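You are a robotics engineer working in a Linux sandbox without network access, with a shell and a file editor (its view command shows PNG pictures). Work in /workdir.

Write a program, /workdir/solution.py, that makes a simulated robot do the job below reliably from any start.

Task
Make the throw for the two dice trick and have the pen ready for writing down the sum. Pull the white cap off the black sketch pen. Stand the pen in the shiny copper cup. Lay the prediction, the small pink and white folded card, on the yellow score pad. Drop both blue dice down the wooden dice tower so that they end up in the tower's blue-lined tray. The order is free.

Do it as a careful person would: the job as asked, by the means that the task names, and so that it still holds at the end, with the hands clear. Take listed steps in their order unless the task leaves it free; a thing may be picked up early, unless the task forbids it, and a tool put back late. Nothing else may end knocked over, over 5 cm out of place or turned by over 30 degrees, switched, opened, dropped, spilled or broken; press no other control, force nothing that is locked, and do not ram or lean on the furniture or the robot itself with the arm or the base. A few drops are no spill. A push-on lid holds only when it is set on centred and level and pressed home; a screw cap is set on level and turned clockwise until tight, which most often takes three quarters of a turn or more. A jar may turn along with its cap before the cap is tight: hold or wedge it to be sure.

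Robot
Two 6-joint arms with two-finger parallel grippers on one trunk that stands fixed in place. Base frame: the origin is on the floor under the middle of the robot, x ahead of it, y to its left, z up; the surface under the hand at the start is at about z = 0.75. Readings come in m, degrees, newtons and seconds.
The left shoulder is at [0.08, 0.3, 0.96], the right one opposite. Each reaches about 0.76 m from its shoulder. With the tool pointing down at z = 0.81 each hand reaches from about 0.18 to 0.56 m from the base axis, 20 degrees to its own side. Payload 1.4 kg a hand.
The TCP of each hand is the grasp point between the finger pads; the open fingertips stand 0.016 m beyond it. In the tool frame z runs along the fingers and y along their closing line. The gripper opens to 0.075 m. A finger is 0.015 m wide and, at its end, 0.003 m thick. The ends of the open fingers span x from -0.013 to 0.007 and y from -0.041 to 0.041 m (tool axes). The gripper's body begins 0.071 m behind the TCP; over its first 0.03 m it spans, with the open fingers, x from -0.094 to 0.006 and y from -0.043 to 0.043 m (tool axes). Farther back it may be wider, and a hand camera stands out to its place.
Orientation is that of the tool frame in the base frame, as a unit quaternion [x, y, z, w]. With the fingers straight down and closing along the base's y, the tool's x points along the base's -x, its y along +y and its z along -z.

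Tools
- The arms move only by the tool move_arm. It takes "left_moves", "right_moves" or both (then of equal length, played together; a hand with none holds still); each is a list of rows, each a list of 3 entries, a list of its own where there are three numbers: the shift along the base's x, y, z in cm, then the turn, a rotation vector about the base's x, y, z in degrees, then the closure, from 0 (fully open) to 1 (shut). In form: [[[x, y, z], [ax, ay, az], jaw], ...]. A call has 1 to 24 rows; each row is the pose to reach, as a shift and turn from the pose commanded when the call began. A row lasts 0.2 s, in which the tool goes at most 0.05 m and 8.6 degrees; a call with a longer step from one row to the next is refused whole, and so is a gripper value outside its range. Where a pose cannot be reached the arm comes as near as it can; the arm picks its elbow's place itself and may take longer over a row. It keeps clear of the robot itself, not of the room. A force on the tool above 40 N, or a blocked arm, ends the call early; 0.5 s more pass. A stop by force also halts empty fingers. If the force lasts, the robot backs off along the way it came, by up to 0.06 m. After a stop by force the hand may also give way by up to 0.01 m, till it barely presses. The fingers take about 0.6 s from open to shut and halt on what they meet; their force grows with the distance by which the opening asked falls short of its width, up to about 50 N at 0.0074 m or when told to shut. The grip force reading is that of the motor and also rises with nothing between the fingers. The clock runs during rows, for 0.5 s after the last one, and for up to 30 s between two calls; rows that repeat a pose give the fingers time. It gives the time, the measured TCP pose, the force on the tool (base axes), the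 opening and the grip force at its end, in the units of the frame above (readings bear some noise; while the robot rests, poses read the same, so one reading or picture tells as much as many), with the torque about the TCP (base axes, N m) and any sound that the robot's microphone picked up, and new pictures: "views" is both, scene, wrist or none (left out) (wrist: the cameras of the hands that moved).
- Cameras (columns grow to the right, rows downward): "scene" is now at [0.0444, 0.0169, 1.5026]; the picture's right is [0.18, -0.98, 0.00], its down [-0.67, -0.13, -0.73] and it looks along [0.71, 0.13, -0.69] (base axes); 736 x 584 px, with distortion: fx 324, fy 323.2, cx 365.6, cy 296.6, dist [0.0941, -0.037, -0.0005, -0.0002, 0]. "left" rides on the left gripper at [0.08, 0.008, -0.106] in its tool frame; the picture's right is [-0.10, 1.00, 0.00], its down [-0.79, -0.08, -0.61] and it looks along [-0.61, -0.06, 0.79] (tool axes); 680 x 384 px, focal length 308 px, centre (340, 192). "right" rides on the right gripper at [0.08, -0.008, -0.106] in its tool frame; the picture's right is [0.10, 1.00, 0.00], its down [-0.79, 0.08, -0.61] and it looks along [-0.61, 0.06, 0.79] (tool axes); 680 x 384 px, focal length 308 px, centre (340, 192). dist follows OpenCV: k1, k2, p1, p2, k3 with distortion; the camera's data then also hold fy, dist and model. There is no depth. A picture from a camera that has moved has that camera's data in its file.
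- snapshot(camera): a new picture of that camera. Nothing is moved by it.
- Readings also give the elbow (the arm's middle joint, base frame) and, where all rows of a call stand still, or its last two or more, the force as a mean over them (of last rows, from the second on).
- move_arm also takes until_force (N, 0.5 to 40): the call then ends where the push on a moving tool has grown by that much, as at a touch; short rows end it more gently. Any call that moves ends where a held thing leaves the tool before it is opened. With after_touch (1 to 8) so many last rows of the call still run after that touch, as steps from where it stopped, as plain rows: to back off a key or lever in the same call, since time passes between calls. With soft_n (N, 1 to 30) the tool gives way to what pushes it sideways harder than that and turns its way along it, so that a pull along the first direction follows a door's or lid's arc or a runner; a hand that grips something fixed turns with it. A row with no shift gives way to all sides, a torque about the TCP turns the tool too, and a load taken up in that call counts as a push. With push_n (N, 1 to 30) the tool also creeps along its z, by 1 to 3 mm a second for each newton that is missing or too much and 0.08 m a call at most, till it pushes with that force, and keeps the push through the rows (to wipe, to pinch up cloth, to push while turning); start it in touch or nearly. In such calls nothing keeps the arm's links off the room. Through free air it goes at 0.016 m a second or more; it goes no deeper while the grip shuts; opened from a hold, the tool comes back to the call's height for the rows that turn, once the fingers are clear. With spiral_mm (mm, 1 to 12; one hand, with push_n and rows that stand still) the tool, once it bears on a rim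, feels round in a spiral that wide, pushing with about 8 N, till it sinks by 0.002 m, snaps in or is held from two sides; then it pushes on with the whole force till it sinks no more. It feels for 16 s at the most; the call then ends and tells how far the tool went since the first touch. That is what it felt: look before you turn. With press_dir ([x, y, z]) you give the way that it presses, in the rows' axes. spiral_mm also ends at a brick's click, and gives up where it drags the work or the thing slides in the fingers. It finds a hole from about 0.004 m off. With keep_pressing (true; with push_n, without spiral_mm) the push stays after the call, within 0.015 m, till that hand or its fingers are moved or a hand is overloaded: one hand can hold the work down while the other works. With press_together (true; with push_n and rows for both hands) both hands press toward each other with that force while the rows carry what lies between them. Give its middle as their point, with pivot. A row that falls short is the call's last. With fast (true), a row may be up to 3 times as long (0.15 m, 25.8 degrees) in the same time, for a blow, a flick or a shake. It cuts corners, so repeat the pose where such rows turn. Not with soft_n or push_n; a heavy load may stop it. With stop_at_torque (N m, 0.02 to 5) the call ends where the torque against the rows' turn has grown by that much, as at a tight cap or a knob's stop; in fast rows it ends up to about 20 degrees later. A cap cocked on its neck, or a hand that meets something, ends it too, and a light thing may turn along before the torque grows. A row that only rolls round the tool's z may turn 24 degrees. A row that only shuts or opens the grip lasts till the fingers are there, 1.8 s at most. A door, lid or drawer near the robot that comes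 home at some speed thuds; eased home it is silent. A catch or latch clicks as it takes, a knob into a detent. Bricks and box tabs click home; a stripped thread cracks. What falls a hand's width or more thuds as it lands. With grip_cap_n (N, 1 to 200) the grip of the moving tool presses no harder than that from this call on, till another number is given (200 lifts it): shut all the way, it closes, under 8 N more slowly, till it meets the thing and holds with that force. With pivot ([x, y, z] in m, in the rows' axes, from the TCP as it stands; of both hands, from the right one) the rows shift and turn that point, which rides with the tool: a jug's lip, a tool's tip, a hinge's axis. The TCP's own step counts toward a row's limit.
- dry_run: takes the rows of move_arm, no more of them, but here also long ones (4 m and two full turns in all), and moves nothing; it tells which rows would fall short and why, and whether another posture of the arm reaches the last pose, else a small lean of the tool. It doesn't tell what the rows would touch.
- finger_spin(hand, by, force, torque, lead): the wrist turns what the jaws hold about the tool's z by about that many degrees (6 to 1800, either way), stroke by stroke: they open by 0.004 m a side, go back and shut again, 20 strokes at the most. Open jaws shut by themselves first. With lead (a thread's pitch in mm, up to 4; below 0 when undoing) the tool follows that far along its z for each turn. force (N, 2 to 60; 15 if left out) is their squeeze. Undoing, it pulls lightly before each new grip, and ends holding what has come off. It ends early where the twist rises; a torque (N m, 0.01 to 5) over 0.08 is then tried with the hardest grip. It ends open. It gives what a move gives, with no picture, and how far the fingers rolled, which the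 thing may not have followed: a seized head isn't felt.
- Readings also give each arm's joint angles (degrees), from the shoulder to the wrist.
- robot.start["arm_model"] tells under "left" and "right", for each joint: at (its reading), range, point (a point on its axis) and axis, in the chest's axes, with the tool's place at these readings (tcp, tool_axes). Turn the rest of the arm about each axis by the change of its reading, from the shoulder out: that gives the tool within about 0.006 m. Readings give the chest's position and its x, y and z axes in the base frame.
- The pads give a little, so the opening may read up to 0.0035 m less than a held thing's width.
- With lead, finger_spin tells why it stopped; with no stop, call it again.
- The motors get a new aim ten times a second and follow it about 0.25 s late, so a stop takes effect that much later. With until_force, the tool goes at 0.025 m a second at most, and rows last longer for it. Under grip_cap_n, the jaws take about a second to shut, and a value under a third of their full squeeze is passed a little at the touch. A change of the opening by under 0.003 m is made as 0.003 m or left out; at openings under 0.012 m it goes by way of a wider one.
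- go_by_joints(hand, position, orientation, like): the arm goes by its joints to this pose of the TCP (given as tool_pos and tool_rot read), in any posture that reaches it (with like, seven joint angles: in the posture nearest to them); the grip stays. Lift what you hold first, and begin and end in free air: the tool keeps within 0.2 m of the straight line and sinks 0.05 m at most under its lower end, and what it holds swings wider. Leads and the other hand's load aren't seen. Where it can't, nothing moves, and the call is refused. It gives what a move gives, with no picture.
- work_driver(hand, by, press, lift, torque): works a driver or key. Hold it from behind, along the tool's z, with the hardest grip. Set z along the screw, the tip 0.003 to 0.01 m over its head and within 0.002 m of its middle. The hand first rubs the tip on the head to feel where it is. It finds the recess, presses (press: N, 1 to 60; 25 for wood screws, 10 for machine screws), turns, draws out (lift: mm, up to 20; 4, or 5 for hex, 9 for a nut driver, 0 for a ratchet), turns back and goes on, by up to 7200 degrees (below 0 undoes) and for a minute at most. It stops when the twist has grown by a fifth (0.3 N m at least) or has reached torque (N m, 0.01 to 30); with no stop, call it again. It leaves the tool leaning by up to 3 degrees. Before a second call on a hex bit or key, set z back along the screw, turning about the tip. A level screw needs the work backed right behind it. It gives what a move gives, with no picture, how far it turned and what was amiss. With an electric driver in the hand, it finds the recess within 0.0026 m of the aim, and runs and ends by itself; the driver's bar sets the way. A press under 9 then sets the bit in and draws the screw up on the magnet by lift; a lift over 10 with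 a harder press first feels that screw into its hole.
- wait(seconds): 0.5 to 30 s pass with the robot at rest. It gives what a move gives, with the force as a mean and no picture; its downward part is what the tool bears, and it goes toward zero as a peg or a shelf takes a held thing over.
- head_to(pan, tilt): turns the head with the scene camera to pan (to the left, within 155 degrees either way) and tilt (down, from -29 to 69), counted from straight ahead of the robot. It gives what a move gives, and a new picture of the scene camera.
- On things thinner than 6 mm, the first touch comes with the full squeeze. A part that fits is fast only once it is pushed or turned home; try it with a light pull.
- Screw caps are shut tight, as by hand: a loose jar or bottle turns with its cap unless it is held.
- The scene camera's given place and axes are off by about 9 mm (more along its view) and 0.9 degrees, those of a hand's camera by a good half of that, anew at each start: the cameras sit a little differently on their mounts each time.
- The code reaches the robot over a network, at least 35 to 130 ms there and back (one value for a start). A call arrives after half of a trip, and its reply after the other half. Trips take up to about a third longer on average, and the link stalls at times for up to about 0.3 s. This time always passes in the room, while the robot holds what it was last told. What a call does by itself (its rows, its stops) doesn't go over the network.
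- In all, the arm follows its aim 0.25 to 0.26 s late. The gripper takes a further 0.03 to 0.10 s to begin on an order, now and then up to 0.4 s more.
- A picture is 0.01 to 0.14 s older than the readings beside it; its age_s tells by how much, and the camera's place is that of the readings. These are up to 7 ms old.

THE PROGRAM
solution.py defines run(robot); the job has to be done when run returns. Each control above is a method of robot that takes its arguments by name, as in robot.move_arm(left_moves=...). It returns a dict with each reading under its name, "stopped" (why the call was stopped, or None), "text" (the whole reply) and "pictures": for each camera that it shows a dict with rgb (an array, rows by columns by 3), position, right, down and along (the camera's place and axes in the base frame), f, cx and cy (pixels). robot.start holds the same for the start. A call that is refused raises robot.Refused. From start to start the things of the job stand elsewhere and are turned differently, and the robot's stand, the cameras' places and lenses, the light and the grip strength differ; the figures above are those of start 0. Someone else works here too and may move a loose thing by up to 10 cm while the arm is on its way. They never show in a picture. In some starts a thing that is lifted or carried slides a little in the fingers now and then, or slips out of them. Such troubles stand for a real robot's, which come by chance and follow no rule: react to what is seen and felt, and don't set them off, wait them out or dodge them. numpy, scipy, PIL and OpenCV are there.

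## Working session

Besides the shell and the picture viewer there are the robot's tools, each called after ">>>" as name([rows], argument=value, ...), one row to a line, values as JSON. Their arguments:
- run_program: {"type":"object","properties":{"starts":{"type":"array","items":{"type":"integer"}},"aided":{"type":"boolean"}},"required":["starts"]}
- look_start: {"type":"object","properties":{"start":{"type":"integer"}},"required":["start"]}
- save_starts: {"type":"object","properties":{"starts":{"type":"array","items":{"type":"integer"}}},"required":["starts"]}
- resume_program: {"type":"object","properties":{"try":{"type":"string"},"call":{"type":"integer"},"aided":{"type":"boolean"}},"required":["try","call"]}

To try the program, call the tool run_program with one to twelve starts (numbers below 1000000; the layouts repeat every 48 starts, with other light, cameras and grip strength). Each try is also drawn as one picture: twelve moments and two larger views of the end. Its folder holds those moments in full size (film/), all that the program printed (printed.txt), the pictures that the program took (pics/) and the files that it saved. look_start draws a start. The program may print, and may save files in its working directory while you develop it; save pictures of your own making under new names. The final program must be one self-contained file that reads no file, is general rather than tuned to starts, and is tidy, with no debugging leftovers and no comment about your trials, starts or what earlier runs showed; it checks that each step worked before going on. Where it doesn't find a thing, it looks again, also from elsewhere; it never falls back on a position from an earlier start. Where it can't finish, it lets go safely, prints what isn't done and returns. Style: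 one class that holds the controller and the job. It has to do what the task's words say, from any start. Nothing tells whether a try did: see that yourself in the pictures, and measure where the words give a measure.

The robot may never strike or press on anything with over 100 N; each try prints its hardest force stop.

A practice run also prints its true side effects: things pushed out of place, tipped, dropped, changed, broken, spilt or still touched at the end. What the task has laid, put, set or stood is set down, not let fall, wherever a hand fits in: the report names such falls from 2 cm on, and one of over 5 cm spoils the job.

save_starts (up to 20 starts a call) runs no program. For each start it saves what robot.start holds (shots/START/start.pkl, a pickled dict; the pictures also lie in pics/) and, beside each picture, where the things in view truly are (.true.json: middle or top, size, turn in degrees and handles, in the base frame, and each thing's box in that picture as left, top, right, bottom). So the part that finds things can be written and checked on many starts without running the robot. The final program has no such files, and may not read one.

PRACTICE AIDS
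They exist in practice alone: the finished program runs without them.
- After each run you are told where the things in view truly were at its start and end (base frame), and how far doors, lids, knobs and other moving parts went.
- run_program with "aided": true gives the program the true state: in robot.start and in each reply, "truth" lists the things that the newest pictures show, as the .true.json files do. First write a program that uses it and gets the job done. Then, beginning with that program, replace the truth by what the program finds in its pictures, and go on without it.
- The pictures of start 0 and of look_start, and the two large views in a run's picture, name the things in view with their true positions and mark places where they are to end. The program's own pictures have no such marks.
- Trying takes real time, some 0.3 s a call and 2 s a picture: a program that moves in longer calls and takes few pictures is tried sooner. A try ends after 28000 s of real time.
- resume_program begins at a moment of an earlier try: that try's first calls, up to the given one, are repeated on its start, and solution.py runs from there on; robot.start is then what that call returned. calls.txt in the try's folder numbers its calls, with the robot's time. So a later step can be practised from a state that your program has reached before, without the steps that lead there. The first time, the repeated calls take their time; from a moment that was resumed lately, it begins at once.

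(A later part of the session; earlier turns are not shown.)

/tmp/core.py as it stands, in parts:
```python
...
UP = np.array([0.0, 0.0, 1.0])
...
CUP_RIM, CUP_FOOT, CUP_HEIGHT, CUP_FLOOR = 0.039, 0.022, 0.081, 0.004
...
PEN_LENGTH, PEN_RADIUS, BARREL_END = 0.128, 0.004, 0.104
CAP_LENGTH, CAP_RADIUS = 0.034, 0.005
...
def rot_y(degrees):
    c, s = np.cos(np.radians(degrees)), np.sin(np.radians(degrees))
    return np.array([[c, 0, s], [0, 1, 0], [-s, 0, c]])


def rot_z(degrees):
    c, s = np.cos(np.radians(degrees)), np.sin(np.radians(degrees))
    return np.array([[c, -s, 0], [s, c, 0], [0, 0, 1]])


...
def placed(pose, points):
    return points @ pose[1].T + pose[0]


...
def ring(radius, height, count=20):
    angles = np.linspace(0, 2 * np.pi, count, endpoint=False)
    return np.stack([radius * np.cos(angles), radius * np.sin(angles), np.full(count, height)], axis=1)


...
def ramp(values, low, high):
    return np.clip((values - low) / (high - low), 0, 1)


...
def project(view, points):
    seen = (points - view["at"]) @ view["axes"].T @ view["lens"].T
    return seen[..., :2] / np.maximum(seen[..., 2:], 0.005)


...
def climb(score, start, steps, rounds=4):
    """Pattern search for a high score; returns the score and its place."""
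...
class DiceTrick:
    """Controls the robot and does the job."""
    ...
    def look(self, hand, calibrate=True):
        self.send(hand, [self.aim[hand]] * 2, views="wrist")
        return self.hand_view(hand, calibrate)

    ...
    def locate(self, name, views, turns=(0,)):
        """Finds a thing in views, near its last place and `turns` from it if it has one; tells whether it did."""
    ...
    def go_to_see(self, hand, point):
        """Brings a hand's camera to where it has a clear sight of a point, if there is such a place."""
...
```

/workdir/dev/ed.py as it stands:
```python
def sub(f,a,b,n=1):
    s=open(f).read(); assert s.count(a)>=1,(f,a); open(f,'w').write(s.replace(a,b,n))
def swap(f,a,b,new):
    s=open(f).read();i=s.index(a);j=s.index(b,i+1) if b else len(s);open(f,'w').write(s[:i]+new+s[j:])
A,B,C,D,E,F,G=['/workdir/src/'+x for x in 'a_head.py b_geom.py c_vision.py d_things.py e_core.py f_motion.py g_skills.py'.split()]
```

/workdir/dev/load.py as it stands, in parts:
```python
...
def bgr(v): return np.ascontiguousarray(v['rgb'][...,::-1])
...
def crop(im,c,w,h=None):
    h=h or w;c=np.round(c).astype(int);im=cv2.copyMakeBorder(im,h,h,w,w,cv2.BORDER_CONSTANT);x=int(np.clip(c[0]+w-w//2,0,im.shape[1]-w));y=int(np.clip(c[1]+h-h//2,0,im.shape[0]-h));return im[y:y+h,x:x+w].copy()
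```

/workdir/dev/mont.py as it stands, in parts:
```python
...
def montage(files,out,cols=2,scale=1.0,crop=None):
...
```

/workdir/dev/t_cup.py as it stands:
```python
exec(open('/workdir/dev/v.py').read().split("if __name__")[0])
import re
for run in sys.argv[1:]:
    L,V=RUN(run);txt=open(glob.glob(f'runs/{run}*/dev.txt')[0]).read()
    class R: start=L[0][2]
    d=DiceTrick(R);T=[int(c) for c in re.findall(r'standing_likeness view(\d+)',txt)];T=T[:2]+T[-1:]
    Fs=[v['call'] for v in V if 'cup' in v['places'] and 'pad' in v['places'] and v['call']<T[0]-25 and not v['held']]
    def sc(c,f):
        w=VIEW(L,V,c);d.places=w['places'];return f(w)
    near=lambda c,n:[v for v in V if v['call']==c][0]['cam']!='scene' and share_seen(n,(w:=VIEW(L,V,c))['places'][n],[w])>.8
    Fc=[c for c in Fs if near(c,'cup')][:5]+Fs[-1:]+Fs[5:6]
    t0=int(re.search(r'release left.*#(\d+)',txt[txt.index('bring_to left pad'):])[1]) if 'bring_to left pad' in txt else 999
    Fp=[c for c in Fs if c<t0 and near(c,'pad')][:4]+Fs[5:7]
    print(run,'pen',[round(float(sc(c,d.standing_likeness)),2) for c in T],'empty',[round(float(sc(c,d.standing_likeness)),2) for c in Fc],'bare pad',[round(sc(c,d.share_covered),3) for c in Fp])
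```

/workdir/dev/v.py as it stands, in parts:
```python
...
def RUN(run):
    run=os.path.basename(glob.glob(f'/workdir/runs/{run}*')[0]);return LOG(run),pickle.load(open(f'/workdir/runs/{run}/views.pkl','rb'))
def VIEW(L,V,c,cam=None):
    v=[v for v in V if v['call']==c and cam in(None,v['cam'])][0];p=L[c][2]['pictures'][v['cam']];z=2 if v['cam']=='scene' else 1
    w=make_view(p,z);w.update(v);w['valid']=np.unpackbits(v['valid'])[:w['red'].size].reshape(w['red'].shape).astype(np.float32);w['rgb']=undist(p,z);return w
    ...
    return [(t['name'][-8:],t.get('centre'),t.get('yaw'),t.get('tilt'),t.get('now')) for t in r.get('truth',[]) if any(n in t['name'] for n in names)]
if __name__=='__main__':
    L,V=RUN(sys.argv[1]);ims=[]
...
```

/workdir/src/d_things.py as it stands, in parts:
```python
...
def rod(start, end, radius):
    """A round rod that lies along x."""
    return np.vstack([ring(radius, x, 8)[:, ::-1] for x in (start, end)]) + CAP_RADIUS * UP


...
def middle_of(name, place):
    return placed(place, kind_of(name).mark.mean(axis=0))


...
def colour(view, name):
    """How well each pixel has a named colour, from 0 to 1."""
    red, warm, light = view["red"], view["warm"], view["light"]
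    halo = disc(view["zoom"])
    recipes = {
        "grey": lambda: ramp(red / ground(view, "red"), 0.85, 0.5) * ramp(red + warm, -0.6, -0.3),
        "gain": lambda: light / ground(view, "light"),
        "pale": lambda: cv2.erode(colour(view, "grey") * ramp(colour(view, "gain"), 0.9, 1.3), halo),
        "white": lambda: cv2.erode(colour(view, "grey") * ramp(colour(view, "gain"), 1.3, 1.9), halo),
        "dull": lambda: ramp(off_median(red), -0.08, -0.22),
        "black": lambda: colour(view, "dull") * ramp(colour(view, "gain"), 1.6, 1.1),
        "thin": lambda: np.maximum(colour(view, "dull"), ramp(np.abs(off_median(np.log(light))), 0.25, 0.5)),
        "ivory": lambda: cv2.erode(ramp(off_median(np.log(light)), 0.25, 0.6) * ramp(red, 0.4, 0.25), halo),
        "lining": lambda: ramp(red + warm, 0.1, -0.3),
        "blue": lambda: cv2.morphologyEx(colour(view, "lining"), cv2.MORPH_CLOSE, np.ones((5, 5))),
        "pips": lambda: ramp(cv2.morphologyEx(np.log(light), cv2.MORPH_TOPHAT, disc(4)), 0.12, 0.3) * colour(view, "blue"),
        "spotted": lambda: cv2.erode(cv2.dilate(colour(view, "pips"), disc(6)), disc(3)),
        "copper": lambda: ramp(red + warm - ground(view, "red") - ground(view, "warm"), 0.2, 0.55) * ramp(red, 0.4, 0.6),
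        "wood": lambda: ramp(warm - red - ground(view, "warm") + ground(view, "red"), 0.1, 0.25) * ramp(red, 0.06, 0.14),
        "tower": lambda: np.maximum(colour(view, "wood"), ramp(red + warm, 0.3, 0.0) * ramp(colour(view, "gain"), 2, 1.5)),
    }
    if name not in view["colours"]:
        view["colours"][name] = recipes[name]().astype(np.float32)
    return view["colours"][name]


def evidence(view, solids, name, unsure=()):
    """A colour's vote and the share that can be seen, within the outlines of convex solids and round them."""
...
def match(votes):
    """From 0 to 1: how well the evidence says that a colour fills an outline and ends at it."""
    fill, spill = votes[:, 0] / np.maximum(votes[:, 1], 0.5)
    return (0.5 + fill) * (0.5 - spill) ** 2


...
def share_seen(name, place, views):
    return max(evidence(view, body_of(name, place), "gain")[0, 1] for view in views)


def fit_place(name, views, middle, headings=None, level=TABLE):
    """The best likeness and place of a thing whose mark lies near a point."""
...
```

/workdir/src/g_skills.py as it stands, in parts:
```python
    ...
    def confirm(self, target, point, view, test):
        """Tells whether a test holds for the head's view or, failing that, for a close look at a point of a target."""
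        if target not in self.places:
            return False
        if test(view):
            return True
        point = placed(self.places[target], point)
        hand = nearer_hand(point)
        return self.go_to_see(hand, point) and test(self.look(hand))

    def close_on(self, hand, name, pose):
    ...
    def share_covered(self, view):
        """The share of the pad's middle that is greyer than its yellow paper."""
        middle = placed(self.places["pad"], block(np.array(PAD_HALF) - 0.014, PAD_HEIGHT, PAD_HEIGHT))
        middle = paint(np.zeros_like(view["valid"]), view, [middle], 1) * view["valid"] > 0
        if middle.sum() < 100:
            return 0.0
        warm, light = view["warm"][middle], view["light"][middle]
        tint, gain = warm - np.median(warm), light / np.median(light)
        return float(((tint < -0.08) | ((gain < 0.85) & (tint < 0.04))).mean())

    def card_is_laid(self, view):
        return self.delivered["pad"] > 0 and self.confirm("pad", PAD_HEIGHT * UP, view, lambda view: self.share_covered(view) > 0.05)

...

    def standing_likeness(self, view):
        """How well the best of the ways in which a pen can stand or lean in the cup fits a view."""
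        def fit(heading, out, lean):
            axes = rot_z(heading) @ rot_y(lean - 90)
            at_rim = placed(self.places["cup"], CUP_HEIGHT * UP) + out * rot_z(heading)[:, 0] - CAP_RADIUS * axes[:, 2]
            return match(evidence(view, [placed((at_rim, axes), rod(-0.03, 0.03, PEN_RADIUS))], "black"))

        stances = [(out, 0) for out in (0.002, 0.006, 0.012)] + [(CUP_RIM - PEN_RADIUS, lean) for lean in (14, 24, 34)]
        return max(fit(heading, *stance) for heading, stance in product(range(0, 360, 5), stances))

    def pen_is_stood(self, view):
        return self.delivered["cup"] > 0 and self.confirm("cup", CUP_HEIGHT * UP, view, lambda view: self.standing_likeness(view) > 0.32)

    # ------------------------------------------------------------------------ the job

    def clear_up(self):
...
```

View /workdir/view/a.png

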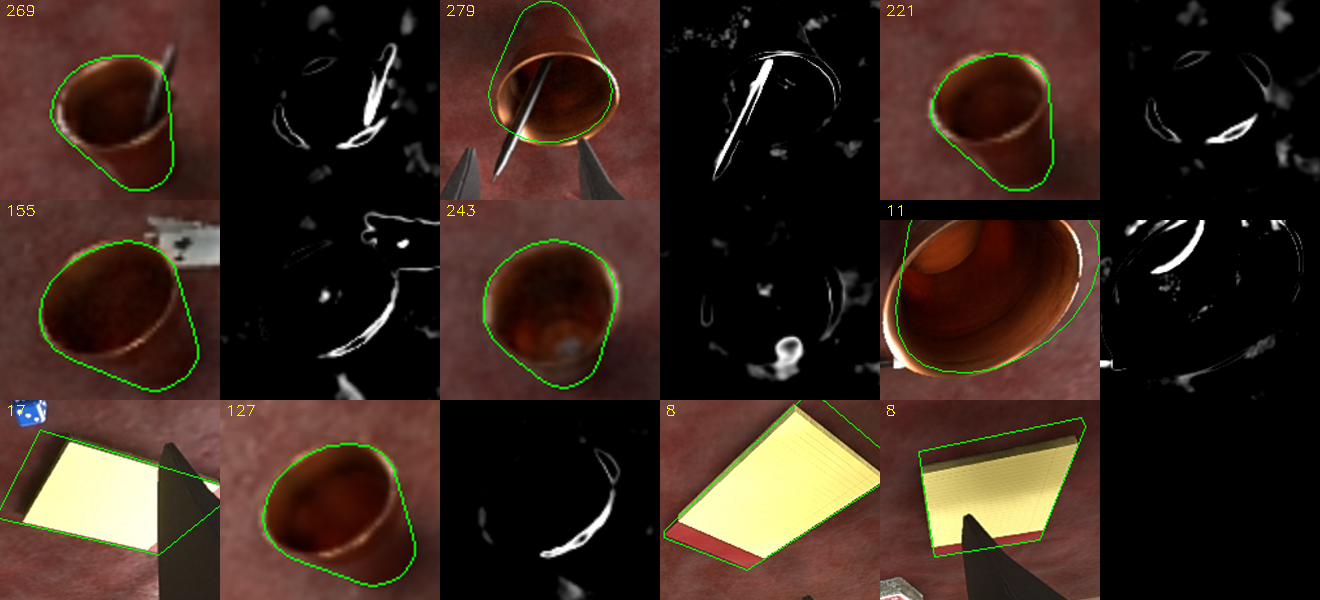

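```bash
cd /workdir; python3 - <<'E'
exec(open('/workdir/dev/ed.py').read())
sub(D,'''        "black": lambda: colour(view, "dull") * ramp(colour(view, "gain"), 1.6, 1.1),
''','')
swap(G,"    def standing_likeness","    def pen_is_stood",'''    def standing_likeness(self, view):
        """How well the best of the ways in which a pen can stand or lean in the cup fits a view."""
        rim = project(view, placed(self.places["cup"], ring(CUP_RIM, CUP_HEIGHT))).astype(np.int32)
        view = {**view, "valid": cv2.polylines(view["valid"].copy(), [rim], True, 0, 11)}

        def fit(heading, out, lean):
            axes = rot_z(heading) @ rot_y(lean - 90)
            at_rim = placed(self.places["cup"], CUP_HEIGHT * UP) + out * rot_z(heading)[:, 0] - CAP_RADIUS * axes[:, 2]
            return match(evidence(view, [placed((at_rim, axes), rod(-0.04, 0.03, PEN_RADIUS))], "dull"))

        stances = [(0.002, 0), (0.006, 0), (0.012, 0)] + [(CUP_RIM - PEN_RADIUS, lean) for lean in (14, 24, 34)]
        return max(climb(lambda stance: fit(*stance), (heading, *stance), (4, 0.003, 4), 2)[0] for heading, stance in
                   sorted(product(range(0, 360, 6), stances), key=lambda stance: -fit(stance[0], *stance[1]))[:3])

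''')
sub(G,'''        tint, gain = warm - np.median(warm), light / np.median(light)
        return float(((tint < -0.08) | ((gain < 0.85) & (tint < 0.04))).mean())''','''        return float(((warm < np.median(warm) - 0.1) | ((warm < 0.1) & (light < 0.85 * np.median(light)))).mean())''')
sub(G,"self.share_covered(view) > 0.05","self.share_covered(view) > 0.08")
sub(G,'''        return self.go_to_see(hand, point) and test(self.look(hand))
''','''        if not self.go_to_see(hand, point):
            return False
        view = self.look(hand)
        self.locate(target, [view])
        return test(view)
''')
E
sed -i "s/w=VIEW(L,V,c);d.places=w\['places'\];return f(w)/w=VIEW(L,V,c);d.places=dict(w['places']);n='cup' if f==d.standing_likeness else 'pad'\n        if w['cam']!='scene': d.places[n]=fit_place(n,[w],middle_of(n,d.places[n]),[heading_of(d.places[n][1][:,0])])[1]\n        return f(w)/; s/Fs\[5:7\]/Fs[5:7]+T[:2]/" dev/t_cup.py
python3 dev/t_cup.py 016_start1 016_start4 018_start0 018_start13 018_start18 018_start52
```

```text
016_start1 pen [0.62, 0.7, 0.7] empty [0.34, 0.58, 0.42, 0.3, 0.52, 0.4, 0.34] bare pad [0.0, 0.0, 0.0, 0.0, 0.0, 0.0, 0.168, 0.156]
016_start4 pen [0.62, 0.62, 0.62] empty [0.28, 0.39, 0.38, 0.44, 0.49, 0.43, 0.12] bare pad [0.0, 0.0, 0.0, 0.0, 0.0, 0.0, 0.0, 0.0]
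018_start0 pen [0.72, 0.74, 0.75] empty [0.42, 0.12] bare pad [0.021, 0.011, 0.0, 0.0, 0.011, 0.0, 0.237, 0.0]
018_start13 pen [0.55, 0.73, 0.73] empty [0.34, 0.42, 0.12] bare pad [0.0, 0.0, 0.0, 0.0, 0.01, 0.0, 0.144, 0.0]
018_start18 pen [0.77, 0.72, 0.61] empty [0.38, 0.12] bare pad [0.183, 0.0, 0.0, 0.0, 0.0, 0.0, 0.218, 0.255]
018_start52 pen [0.65, 0.71, 0.69] empty [0.28, 0.27, 0.43, 0.12] bare pad [0.0, 0.0, 0.0, 0.0, 0.0, 0.0, 0.108, 0.148]
```

```bash
cd /workdir; python3 - <<'E'
exec(open('/workdir/dev/ed.py').read())
sub(G,'''        view = {**view, "valid": cv2.polylines(view["valid"].copy(), [rim], True, 0, 11)}
''','''        view = {**view, "colours": {"dull": cv2.polylines(colour(view, "dull") * view["valid"], [rim], True, 0, 8)},
                "valid": np.ones_like(view["valid"])}
''')
E
python3 dev/t_cup.py 016_start1 016_start4 018_start0 018_start13 018_start18 018_start52 | cut -d'b' -f1
```

```text
016_start1 pen [0.43, 0.61, 0.61] empty [0.46, 0.36, 0.21, 0.29, 0.38, 0.17, 0.46] 
016_start4 pen [0.62, 0.54, 0.54] empty [0.18, 0.28, 0.37, 0.3, 0.33, 0.21, 0.12] 
018_start0 pen [0.7, 0.75, 0.76] empty [0.13, 0.12] 
018_start13 pen [0.63, 0.57, 0.57] empty [0.33, 0.59, 0.12] 
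018_start18 pen [0.75, 0.7, 0.43] empty [0.03, 0.12] 
018_start52 pen [0.7, 0.71, 0.69] empty [0.18, 0.2, 0.03, 0.12] 
```

```bash
cd /workdir; cat > /tmp/a.py <<'E'
exec(open('/workdir/dev/v.py').read().split("if __name__")[0])
import re
ims=[];_e=evidence;best=[0,None,None]
def evidence(v,so,n,u=()):
    r=_e(v,so,n,u)
    if n=='dull' and match(r)>best[0]: best[:]=match(r),so[0],v
    return r
for run in ('016_start1','016_start4','018_start13','018_start18'):
    L,V=RUN(run);txt=open(glob.glob(f'runs/{run}*/dev.txt')[0]).read()
    class R: start=L[0][2]
    d=DiceTrick(R);T=[int(c) for c in re.findall(r'standing_likeness view(\d+)',txt)];T=T[:1]+T[-1:]
    Fs=[v['call'] for v in V if 'cup' in v['places'] and 'pad' in v['places'] and v['call']<T[0]-25 and not v['held']]
    near=lambda c,n:[v for v in V if v['call']==c][0]['cam']!='scene' and share_seen(n,(w:=VIEW(L,V,c))['places'][n],[w])>.8
    for c in T+[c for c in Fs if near(c,'cup')][:5]+Fs[5:6]:
        w=VIEW(L,V,c);d.places=dict(w['places']);n='cup';best[0]=0
        if w['cam']!='scene': d.places[n]=fit_place(n,[w],middle_of(n,d.places[n]),[0])[1]
        q=d.standing_likeness(w)
        if (q<.45 if c in T else q>.35):
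            ctr=1.5*project(w,middle_of(n,d.places[n]));m=cv2.cvtColor((best[2]['colours']['dull']*255).astype(np.uint8),8)
            cv2.polylines(m,[cv2.convexHull(project(w,best[1]).astype(np.int32))],True,(0,255,0),1)
            ims+=[crop(cv2.resize(i,None,fx=1.5,fy=1.5),ctr,220,200) for i in(bgr(w),m)];cv2.putText(ims[-2],f'{c} {q:.2f}',(5,15),0,.5,(0,255,255))
montage(ims,'view/a.png',6)
E
python3 /tmp/a.py
```

```text
(no output)
```

View /workdir/view/a.png

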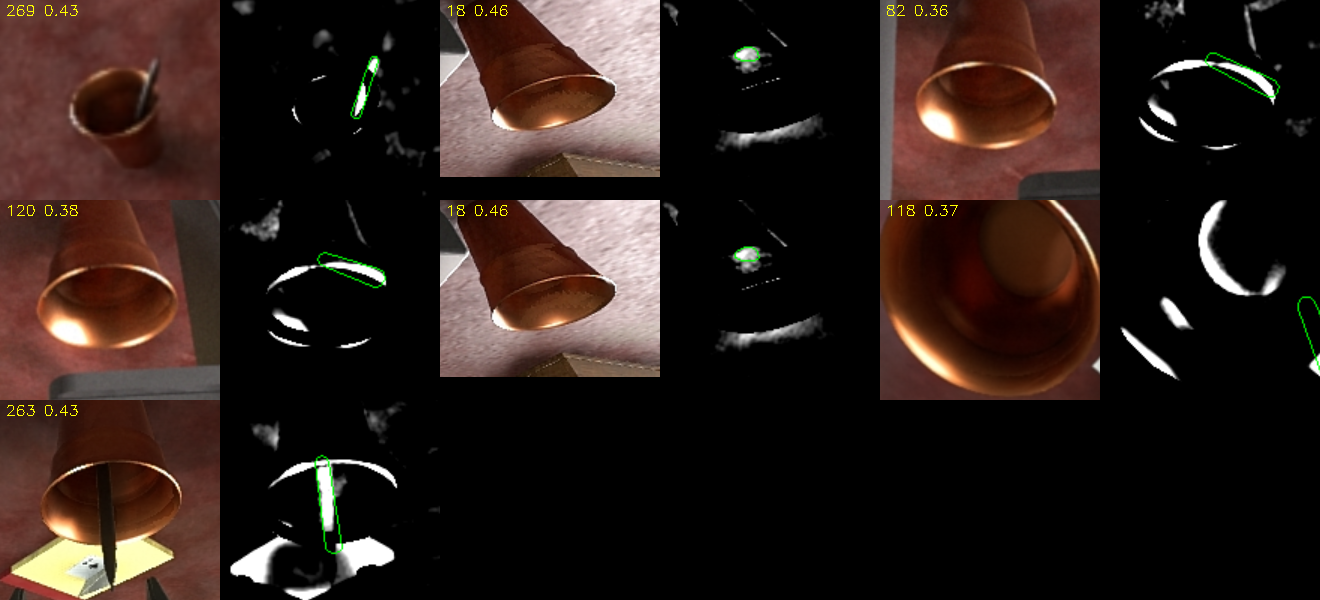

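```bash
cd /workdir; ls; ls dev src; wc -l src/*; cat dev/build.sh; cat dev/ed.py
```

```text
__pycache__
dev
pics
runs
shots
solution.py
src
start0
view
dev:
__pycache__
build.sh
camerr.py
ed.py
exp1.py
exp2.py
exp3.py
exp4.py
exp5.py
exp6.py
exp7.py
exp8.py
exp_base.py
featt.py
fing0.py
fit0.py
fit1.py
kin.py
lg.sh
load.py
mk.sh
mock.py
mont.py
reach.py
rec.py
reg0.py
summ.py
t_count.py
t_cup.py
t_find.py
t_fing.py
t_plan.py
util.py
v.py

src:
a_head.py
b_geom.py
c_vision.py
d_things.py
e_core.py
f_motion.py
g_skills.py
z_run.py
   62 src/a_head.py
  205 src/b_geom.py
  191 src/c_vision.py
  244 src/d_things.py
  282 src/e_core.py
  158 src/f_motion.py
  412 src/g_skills.py
    4 src/z_run.py
 1558 total
#!/bin/bash
# usage: build.sh [extra dev files]; concatenates the sources
cd /workdir; cat src/[a-y]_*.py > /tmp/core.py
if [ $# -eq 0 ]; then cat /tmp/core.py src/z_run.py > solution.py; else cat /tmp/core.py dev/rec.py "$@" > solution.py; fi
python3 -m py_compile solution.py
def sub(f,a,b,n=1):
    s=open(f).read(); assert s.count(a)>=1,(f,a); open(f,'w').write(s.replace(a,b,n))
def swap(f,a,b,new):
    s=open(f).read();i=s.index(a);j=s.index(b,i+1) if b else len(s);open(f,'w').write(s[:i]+new+s[j:])
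A,B,C,D,E,F,G=['/workdir/src/'+x for x in 'a_head.py b_geom.py c_vision.py d_things.py e_core.py f_motion.py g_skills.py'.split()]
```

```bash
cd /workdir; cat src/a_head.py src/b_geom.py
```

```text
"""Two dice trick: dice down the tower, card on the pad, pen uncapped and stood in the cup.

The arms and cameras are only roughly calibrated, so every hand picture is matched against the
head camera's picture of the mottled table top. That refines a model of the joint and mount errors,
and all things and poses are then handled in one true frame (metres, degrees).
"""
from collections import Counter, namedtuple
from contextlib import suppress
from itertools import product

import cv2
import numpy as np
from scipy.optimize import least_squares
from scipy.sparse.csgraph import dijkstra
from scipy.spatial.distance import cdist
from scipy.spatial.transform import Rotation

HANDS = ("left", "right")
SIDE = {"left": 1, "right": -1}
TABLE = 0.75
MOST_STEPS, MOST_SETBACKS = 30, 8
UP = np.array([0.0, 0.0, 1.0])

# The arm: six joints, from the shoulder to the wrist.
UPPER_ARM, FOREARM, WRIST, ELBOW_BEND = 0.264, 0.2522, 0.074, 13.76
WRIST_TO_TCP = np.array([0.044, 0.0, 0.1663])
JOINT_LOW = np.array([-140.0, -84.0, 31.0, -85.0, 6.0, -114.0])
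JOINT_HIGH = np.array([140.0, 114.0, 168.0, 85.0, 174.0, 114.0])
JOINT_FRICTION = np.array([0.15, 0.6, 0.4, 0.25, 0.28, 0.28])
JOINT_PLAY = np.array([0.15, 0.12, 0.15, 0.25, 0.25, 0.3])
JOINT_SWEEP = np.radians([0.55, 0.55, 0.45, 0.25, 0.18, 0.11])
PARKED = np.array([-70.0, 4.0, 104.0, 66.0, 90.0, 0.0])
FULL_OPENING = 0.075
FINGERTIP = np.array([(0.006, 0.0, 0.0155), (-0.005, 0.0, 0.015)])
PINCH, PINCH_IN_AIR = np.array([0.001, 0.0, 0.01]), np.array([-0.001, 0.0, 0.006])
SIGHT = np.array([-0.42, 0.0, 0.91])
HOVER = 0.05
MARGIN = 0.004
TRUNK = [(np.array([0.0, 0.0, 0.8]), np.eye(3), np.array([0.155, 0.44, 0.065]), 0.0),
         (np.array([0.0, 0.0, 1.2]), np.eye(3), 0.4 * UP, 0.08)]

# Expected size of the calibration errors. Head: turn and shift of its camera. Each arm: joint
# zeros, sag under torque, play under gravity, turn and shift of its camera.
HEAD_ERROR = [0.6, 0.6, 0.6, 0.005, 0.005, 0.012]
ARM_ERROR = [0.8, 0.8, 0.8, 2.0, 2.0, 3.5, 0.05, 0.08, 0.3, 0.3, 0.15, 0.15,
             0.35, 0.35, 0.35, 0.0035, 0.0035, 0.007]
ERROR_SIZE = np.array(HEAD_ERROR + ARM_ERROR + ARM_ERROR)
ERROR_PART = {"scene": slice(0, 6), "left": slice(6, 24), "right": slice(24, 42)}

# The map of the table top.
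MAP_CORNER, MAP_CELL, MAP_SHAPE = np.array([0.16, -0.72]), 0.002, (420, 720)
CLUTTER_HEIGHT = 0.03

# The things. Like a pose of the TCP, a place is a point and axes; its point is level with the underside.
DIE = 0.018
CUP_RIM, CUP_FOOT, CUP_HEIGHT, CUP_FLOOR = 0.039, 0.022, 0.081, 0.004
PAD_HALF, PAD_BINDING, PAD_HEIGHT = (0.0525, 0.065), 0.018, 0.008
CARD_HALF, LEAF_LENGTH, LEAF_SLOPE = (0.022, 0.0145), 0.029, 60.0
PEN_LENGTH, PEN_RADIUS, BARREL_END = 0.128, 0.004, 0.104
CAP_LENGTH, CAP_RADIUS = 0.034, 0.005
TRAY_HALF, TRAY_HEIGHT, TRAY_FLOOR, TRAY_WALL = (0.056, 0.135), 0.03, 0.008, 0.008
SHAFT_MIDDLE, SHAFT_HALF, SHAFT_HEIGHT = 0.079, 0.048, 0.23


# ---------------------------------------------------------------------------- geometry

def rot_x(degrees):
    c, s = np.cos(np.radians(degrees)), np.sin(np.radians(degrees))
    return np.array([[1, 0, 0], [0, c, -s], [0, s, c]])


def rot_y(degrees):
    c, s = np.cos(np.radians(degrees)), np.sin(np.radians(degrees))
    return np.array([[c, 0, s], [0, 1, 0], [-s, 0, c]])


def rot_z(degrees):
    c, s = np.cos(np.radians(degrees)), np.sin(np.radians(degrees))
    return np.array([[c, -s, 0], [s, c, 0], [0, 0, 1]])


def rot_vector(vector):
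    return cv2.Rodrigues(np.radians(vector))[0]


def turn_between(before, after):
    """Rotation vector, in degrees about the base's axes, from one orientation to another."""
    return Rotation.from_matrix(after @ before.T).as_rotvec(degrees=True)


def wrap(degrees, period=360.0):
    return (degrees + period / 2) % period - period / 2


def heading_of(vector):
    return np.degrees(np.arctan2(vector[1], vector[0]))


def length(vector):
    return float(np.linalg.norm(vector))


def placed(pose, points):
    return points @ pose[1].T + pose[0]


def chain(outer, inner):
    return placed(outer, inner[0]), outer[1] @ inner[1]


def undo(pose):
    return -pose[0] @ pose[1], pose[1].T


def raised(pose, rise):
    return pose[0] + rise * UP, pose[1]


def lying(point, heading, level=TABLE):
    return np.array([point[0], point[1], level]), rot_z(heading)


def first(option):
    return option[0]


def tool_axes(heading, tilt=0.0, roll=0.0):
    """Fingers tilted from straight down toward a heading; unrolled, they close level."""
    return rot_z(heading) @ rot_y(180.0 - tilt) @ rot_z(roll)


def arm_base(hand):
    return np.array([0.06, 0.3 * SIDE[hand], 0.96])


def range_from(hand, point):
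    return length((point[:2] - arm_base(hand)[:2]))


def nearer_hand(point):
    return min(HANDS, key=lambda hand: range_from(hand, point))


def bearing_from(hand, point):
    return heading_of(point[:2] - arm_base(hand)[:2])


def arm_chain(hand, joints):
    """Shoulder, elbow, the two wrist joints, the axis of the second, the TCP and the tool's axes."""
    side = SIDE[hand]
    swing = rot_z(-side * joints[0])
    shoulder = arm_base(hand) + 0.02 * swing[:, 0]
    elbow = shoulder + UPPER_ARM * swing @ rot_y(joints[1])[:, 2]
    pitch_joint = elbow + FOREARM * swing @ rot_y(joints[1] + joints[2] - ELBOW_BEND)[:, 2]
    pitched = swing @ rot_y(joints[1] + joints[2] + joints[3])
    yaw_joint = pitch_joint + WRIST * pitched[:, 2]
    axes = pitched @ rot_x(-side * (joints[4] - 90.0)) @ rot_z(-side * joints[5])
    return shoulder, elbow, pitch_joint, yaw_joint, -pitched[:, 0], yaw_joint + axes @ WRIST_TO_TCP, axes


def forward(hand, joints):
    return arm_chain(hand, joints)[-2:]


def inverse(hand, position, axes):
    """The joint angles for a pose of the TCP, or None where it is out of reach."""
    side = SIDE[hand]
    wrist = position - axes @ WRIST_TO_TCP - arm_base(hand)
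    swing = heading_of(wrist)
    local = rot_z(-swing) @ axes
    pitch = np.degrees(np.arctan2(local[0, 2], local[2, 2])) % 360
    yaw = -np.degrees(np.arcsin(np.clip(local[1, 2], -1, 1)))
    roll = heading_of((rot_y(pitch) @ rot_x(yaw)).T @ local[:, 0])
    out = np.hypot(wrist[0], wrist[1]) - 0.02 - WRIST * np.sin(np.radians(pitch))
    up = wrist[2] - WRIST * np.cos(np.radians(pitch))
    cosine = (out ** 2 + up ** 2 - UPPER_ARM ** 2 - FOREARM ** 2) / (2 * UPPER_ARM * FOREARM)
    if abs(cosine) > 1:
        return None
    bend = np.arccos(cosine)
    lift = np.degrees(np.arctan2(out, up) - np.arctan2(FOREARM * np.sin(bend), UPPER_ARM + FOREARM * cosine))
    elbow = np.degrees(bend) + ELBOW_BEND
    return np.array([-side * swing, lift, elbow, pitch - lift - elbow, 90.0 - side * yaw, -side * roll])


def solve(hand, position, axes):
    """The joint angles for a pose of the TCP, or None where they would leave their ranges."""
    joints = inverse(hand, position, axes)
    return joints if joints is not None and (JOINT_LOW < joints).all() and (joints < JOINT_HIGH).all() else None


def gravity_torques(hand, joints):
    """Rough torque of the arm's weight on the shoulder, the elbow and the first two wrist joints."""
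    shoulder, elbow, pitch_joint, yaw_joint, yaw_axis, _, axes = arm_chain(hand, joints)
    centres = np.array([(shoulder + elbow) / 2, (elbow + pitch_joint) / 2, (pitch_joint + yaw_joint) / 2,
                        yaw_joint, yaw_joint + 0.06 * axes[:, 2]])
    weights = np.array([14.0, 10.0, 4.5, 4.0, 6.0])
    pitch_axis = rot_z(-SIDE[hand] * joints[0])[:, 1]
    hinges = ((shoulder, pitch_axis, 0), (elbow, pitch_axis, 1), (pitch_joint, pitch_axis, 2),
              (yaw_joint, SIDE[hand] * yaw_axis, 4))
    levers = [(weights[link:] @ (centres[link:] - point), axis) for point, axis, link in hinges]
    return np.array([lever[0] * axis[1] - lever[1] * axis[0] for lever, axis in levers])


def joint_errors(errors, torques):
    """How far the joints truly stand from their readings."""
    offsets = errors[:6].copy()
    offsets[1:5] += (errors[6:10] + [0.04, 0.06, 0.15, 0.15]) * torques
    offsets[3:5] += (errors[10:12] + 0.1) * np.tanh(torques[2:] / 0.05)
    return offsets


def box(low, high):
    return np.array(list(product(*zip(low, high))), float)


def ring(radius, height, count=20):
    angles = np.linspace(0, 2 * np.pi, count, endpoint=False)
    return np.stack([radius * np.cos(angles), radius * np.sin(angles), np.full(count, height)], axis=1)


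def finger_solids(opening):
    """Convex pieces of the fingers and the gripper's body, in the tool frame."""
    tip = [(6, 0, 15.5), (6, 3, 15.5), (-4, 0, 15), (-4, 3, 15)]
    waist = [(6, 0, -10), (6, 7.3, -10), (-29.5, 0, -10)]
    root = [(6, 23.5, -50), (6, 25, -70), (6, 0, -70), (-70, 0, -50), (-94, 0, -60), (-94, 25, -60)]
    solids = [(np.array(piece) / 1000 + [0, opening / 2, 0]) * [1, side, 1]
              for side in (1, -1) for piece in (tip + waist, waist + root)]
    return solids + [box((-0.094, -0.05, -0.09), (0.006, 0.05, -0.064))]


def hand_spheres(opening, mount):
    """Spheres (x, y, z, radius) that cover the hand and its camera, in the tool frame."""
    finger = np.array([(5, 1.5, 14, 2), (-7, 1.5, 13, 3), (2, 3, 0, 4), (0, 5, -15, 6), (-2, 9, -32, 9),
                       (-5, 13, -55, 12), (-17, 3, 0, 4), (-28, 4, -15, 6), (-42, 7, -34, 9),
                       (-62, 10, -52, 11), (-84, 13, -65, 12), (-35, 13, -58, 13)]) / 1000
    finger = finger + [0, opening / 2, 0, 0]
    rail = [(x, y, -0.078, 0.016) for x in (-0.008, -0.044, -0.08) for y in (-0.03, 0.0, 0.03)]
    motors = [(-0.044, 0, -0.11, 0.032), (-0.044, 0, -0.165, 0.034), (-0.08, 0, -0.10, 0.018)]
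    stalk = [(x, 0, -0.116, 0.008) for x in (0.0, 0.025, 0.05, 0.07)]
    camera = mount[0] + box((-0.011, -0.011, -0.023), (0.011, 0.011, -0.001)) @ mount[1]
    return np.vstack([finger, finger * [1, -1, 1, 1], rail, motors, stalk, np.c_[camera, np.full(8, 0.002)]])


def arm_spheres(hand, joints, on_hand):
    """Spheres that cover the arm from the elbow on, in the base frame; those on the hand come first."""
    _, elbow, pitch_joint, yaw_joint, yaw_axis, position, axes = arm_chain(hand, joints)
    links = [(*(yaw_joint + 0.055 * yaw_axis), 0.04), (*pitch_joint, 0.045), (*elbow, 0.055)]
    links += [(*(elbow + share * (pitch_joint - elbow)), 0.042) for share in (0.25, 0.5, 0.75)]
    return np.vstack([np.c_[on_hand[:, :3] @ axes.T + position, on_hand[:, 3]], links])


def arm_solids(hand, joints):
    """Convex solids that cover the arm up to the gripper's body, in the base frame."""
    shoulder, elbow, pitch_joint, yaw_joint, yaw_axis, *pose = arm_chain(hand, joints)
    ball = np.vstack([ring(0.7, -0.7, 8), ring(1, 0, 12), ring(0.7, 0.7, 8), UP, -UP])
    links = ((shoulder, elbow, 0.07), (elbow, pitch_joint, 0.06), (pitch_joint, yaw_joint + 0.055 * yaw_axis, 0.052))
    on_hand = (box((-0.1, -0.045, -0.21), (0.0, 0.045, -0.08)), box((0.0, -0.025, -0.14), (0.105, 0.025, -0.095)))
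    return ([np.vstack([start + radius * ball, end + radius * ball]) for start, end, radius in links] +
            [placed(pose, solid) for solid in on_hand])


def solid_distance(solid, points):
    """Distance of points from a block: centre, axes, half sizes and the radius round its z axis."""
    centre, axes, half, radius = solid
    beyond = np.abs((points - centre) @ axes) - half
    flat = np.linalg.norm(np.maximum(beyond[:, :2], 0), axis=1) + np.minimum(beyond[:, :2].max(axis=1), 0) - radius
    return np.hypot(np.maximum(flat, 0), np.maximum(beyond[:, 2], 0)) + np.minimum(np.maximum(flat, beyond[:, 2]), 0)
```

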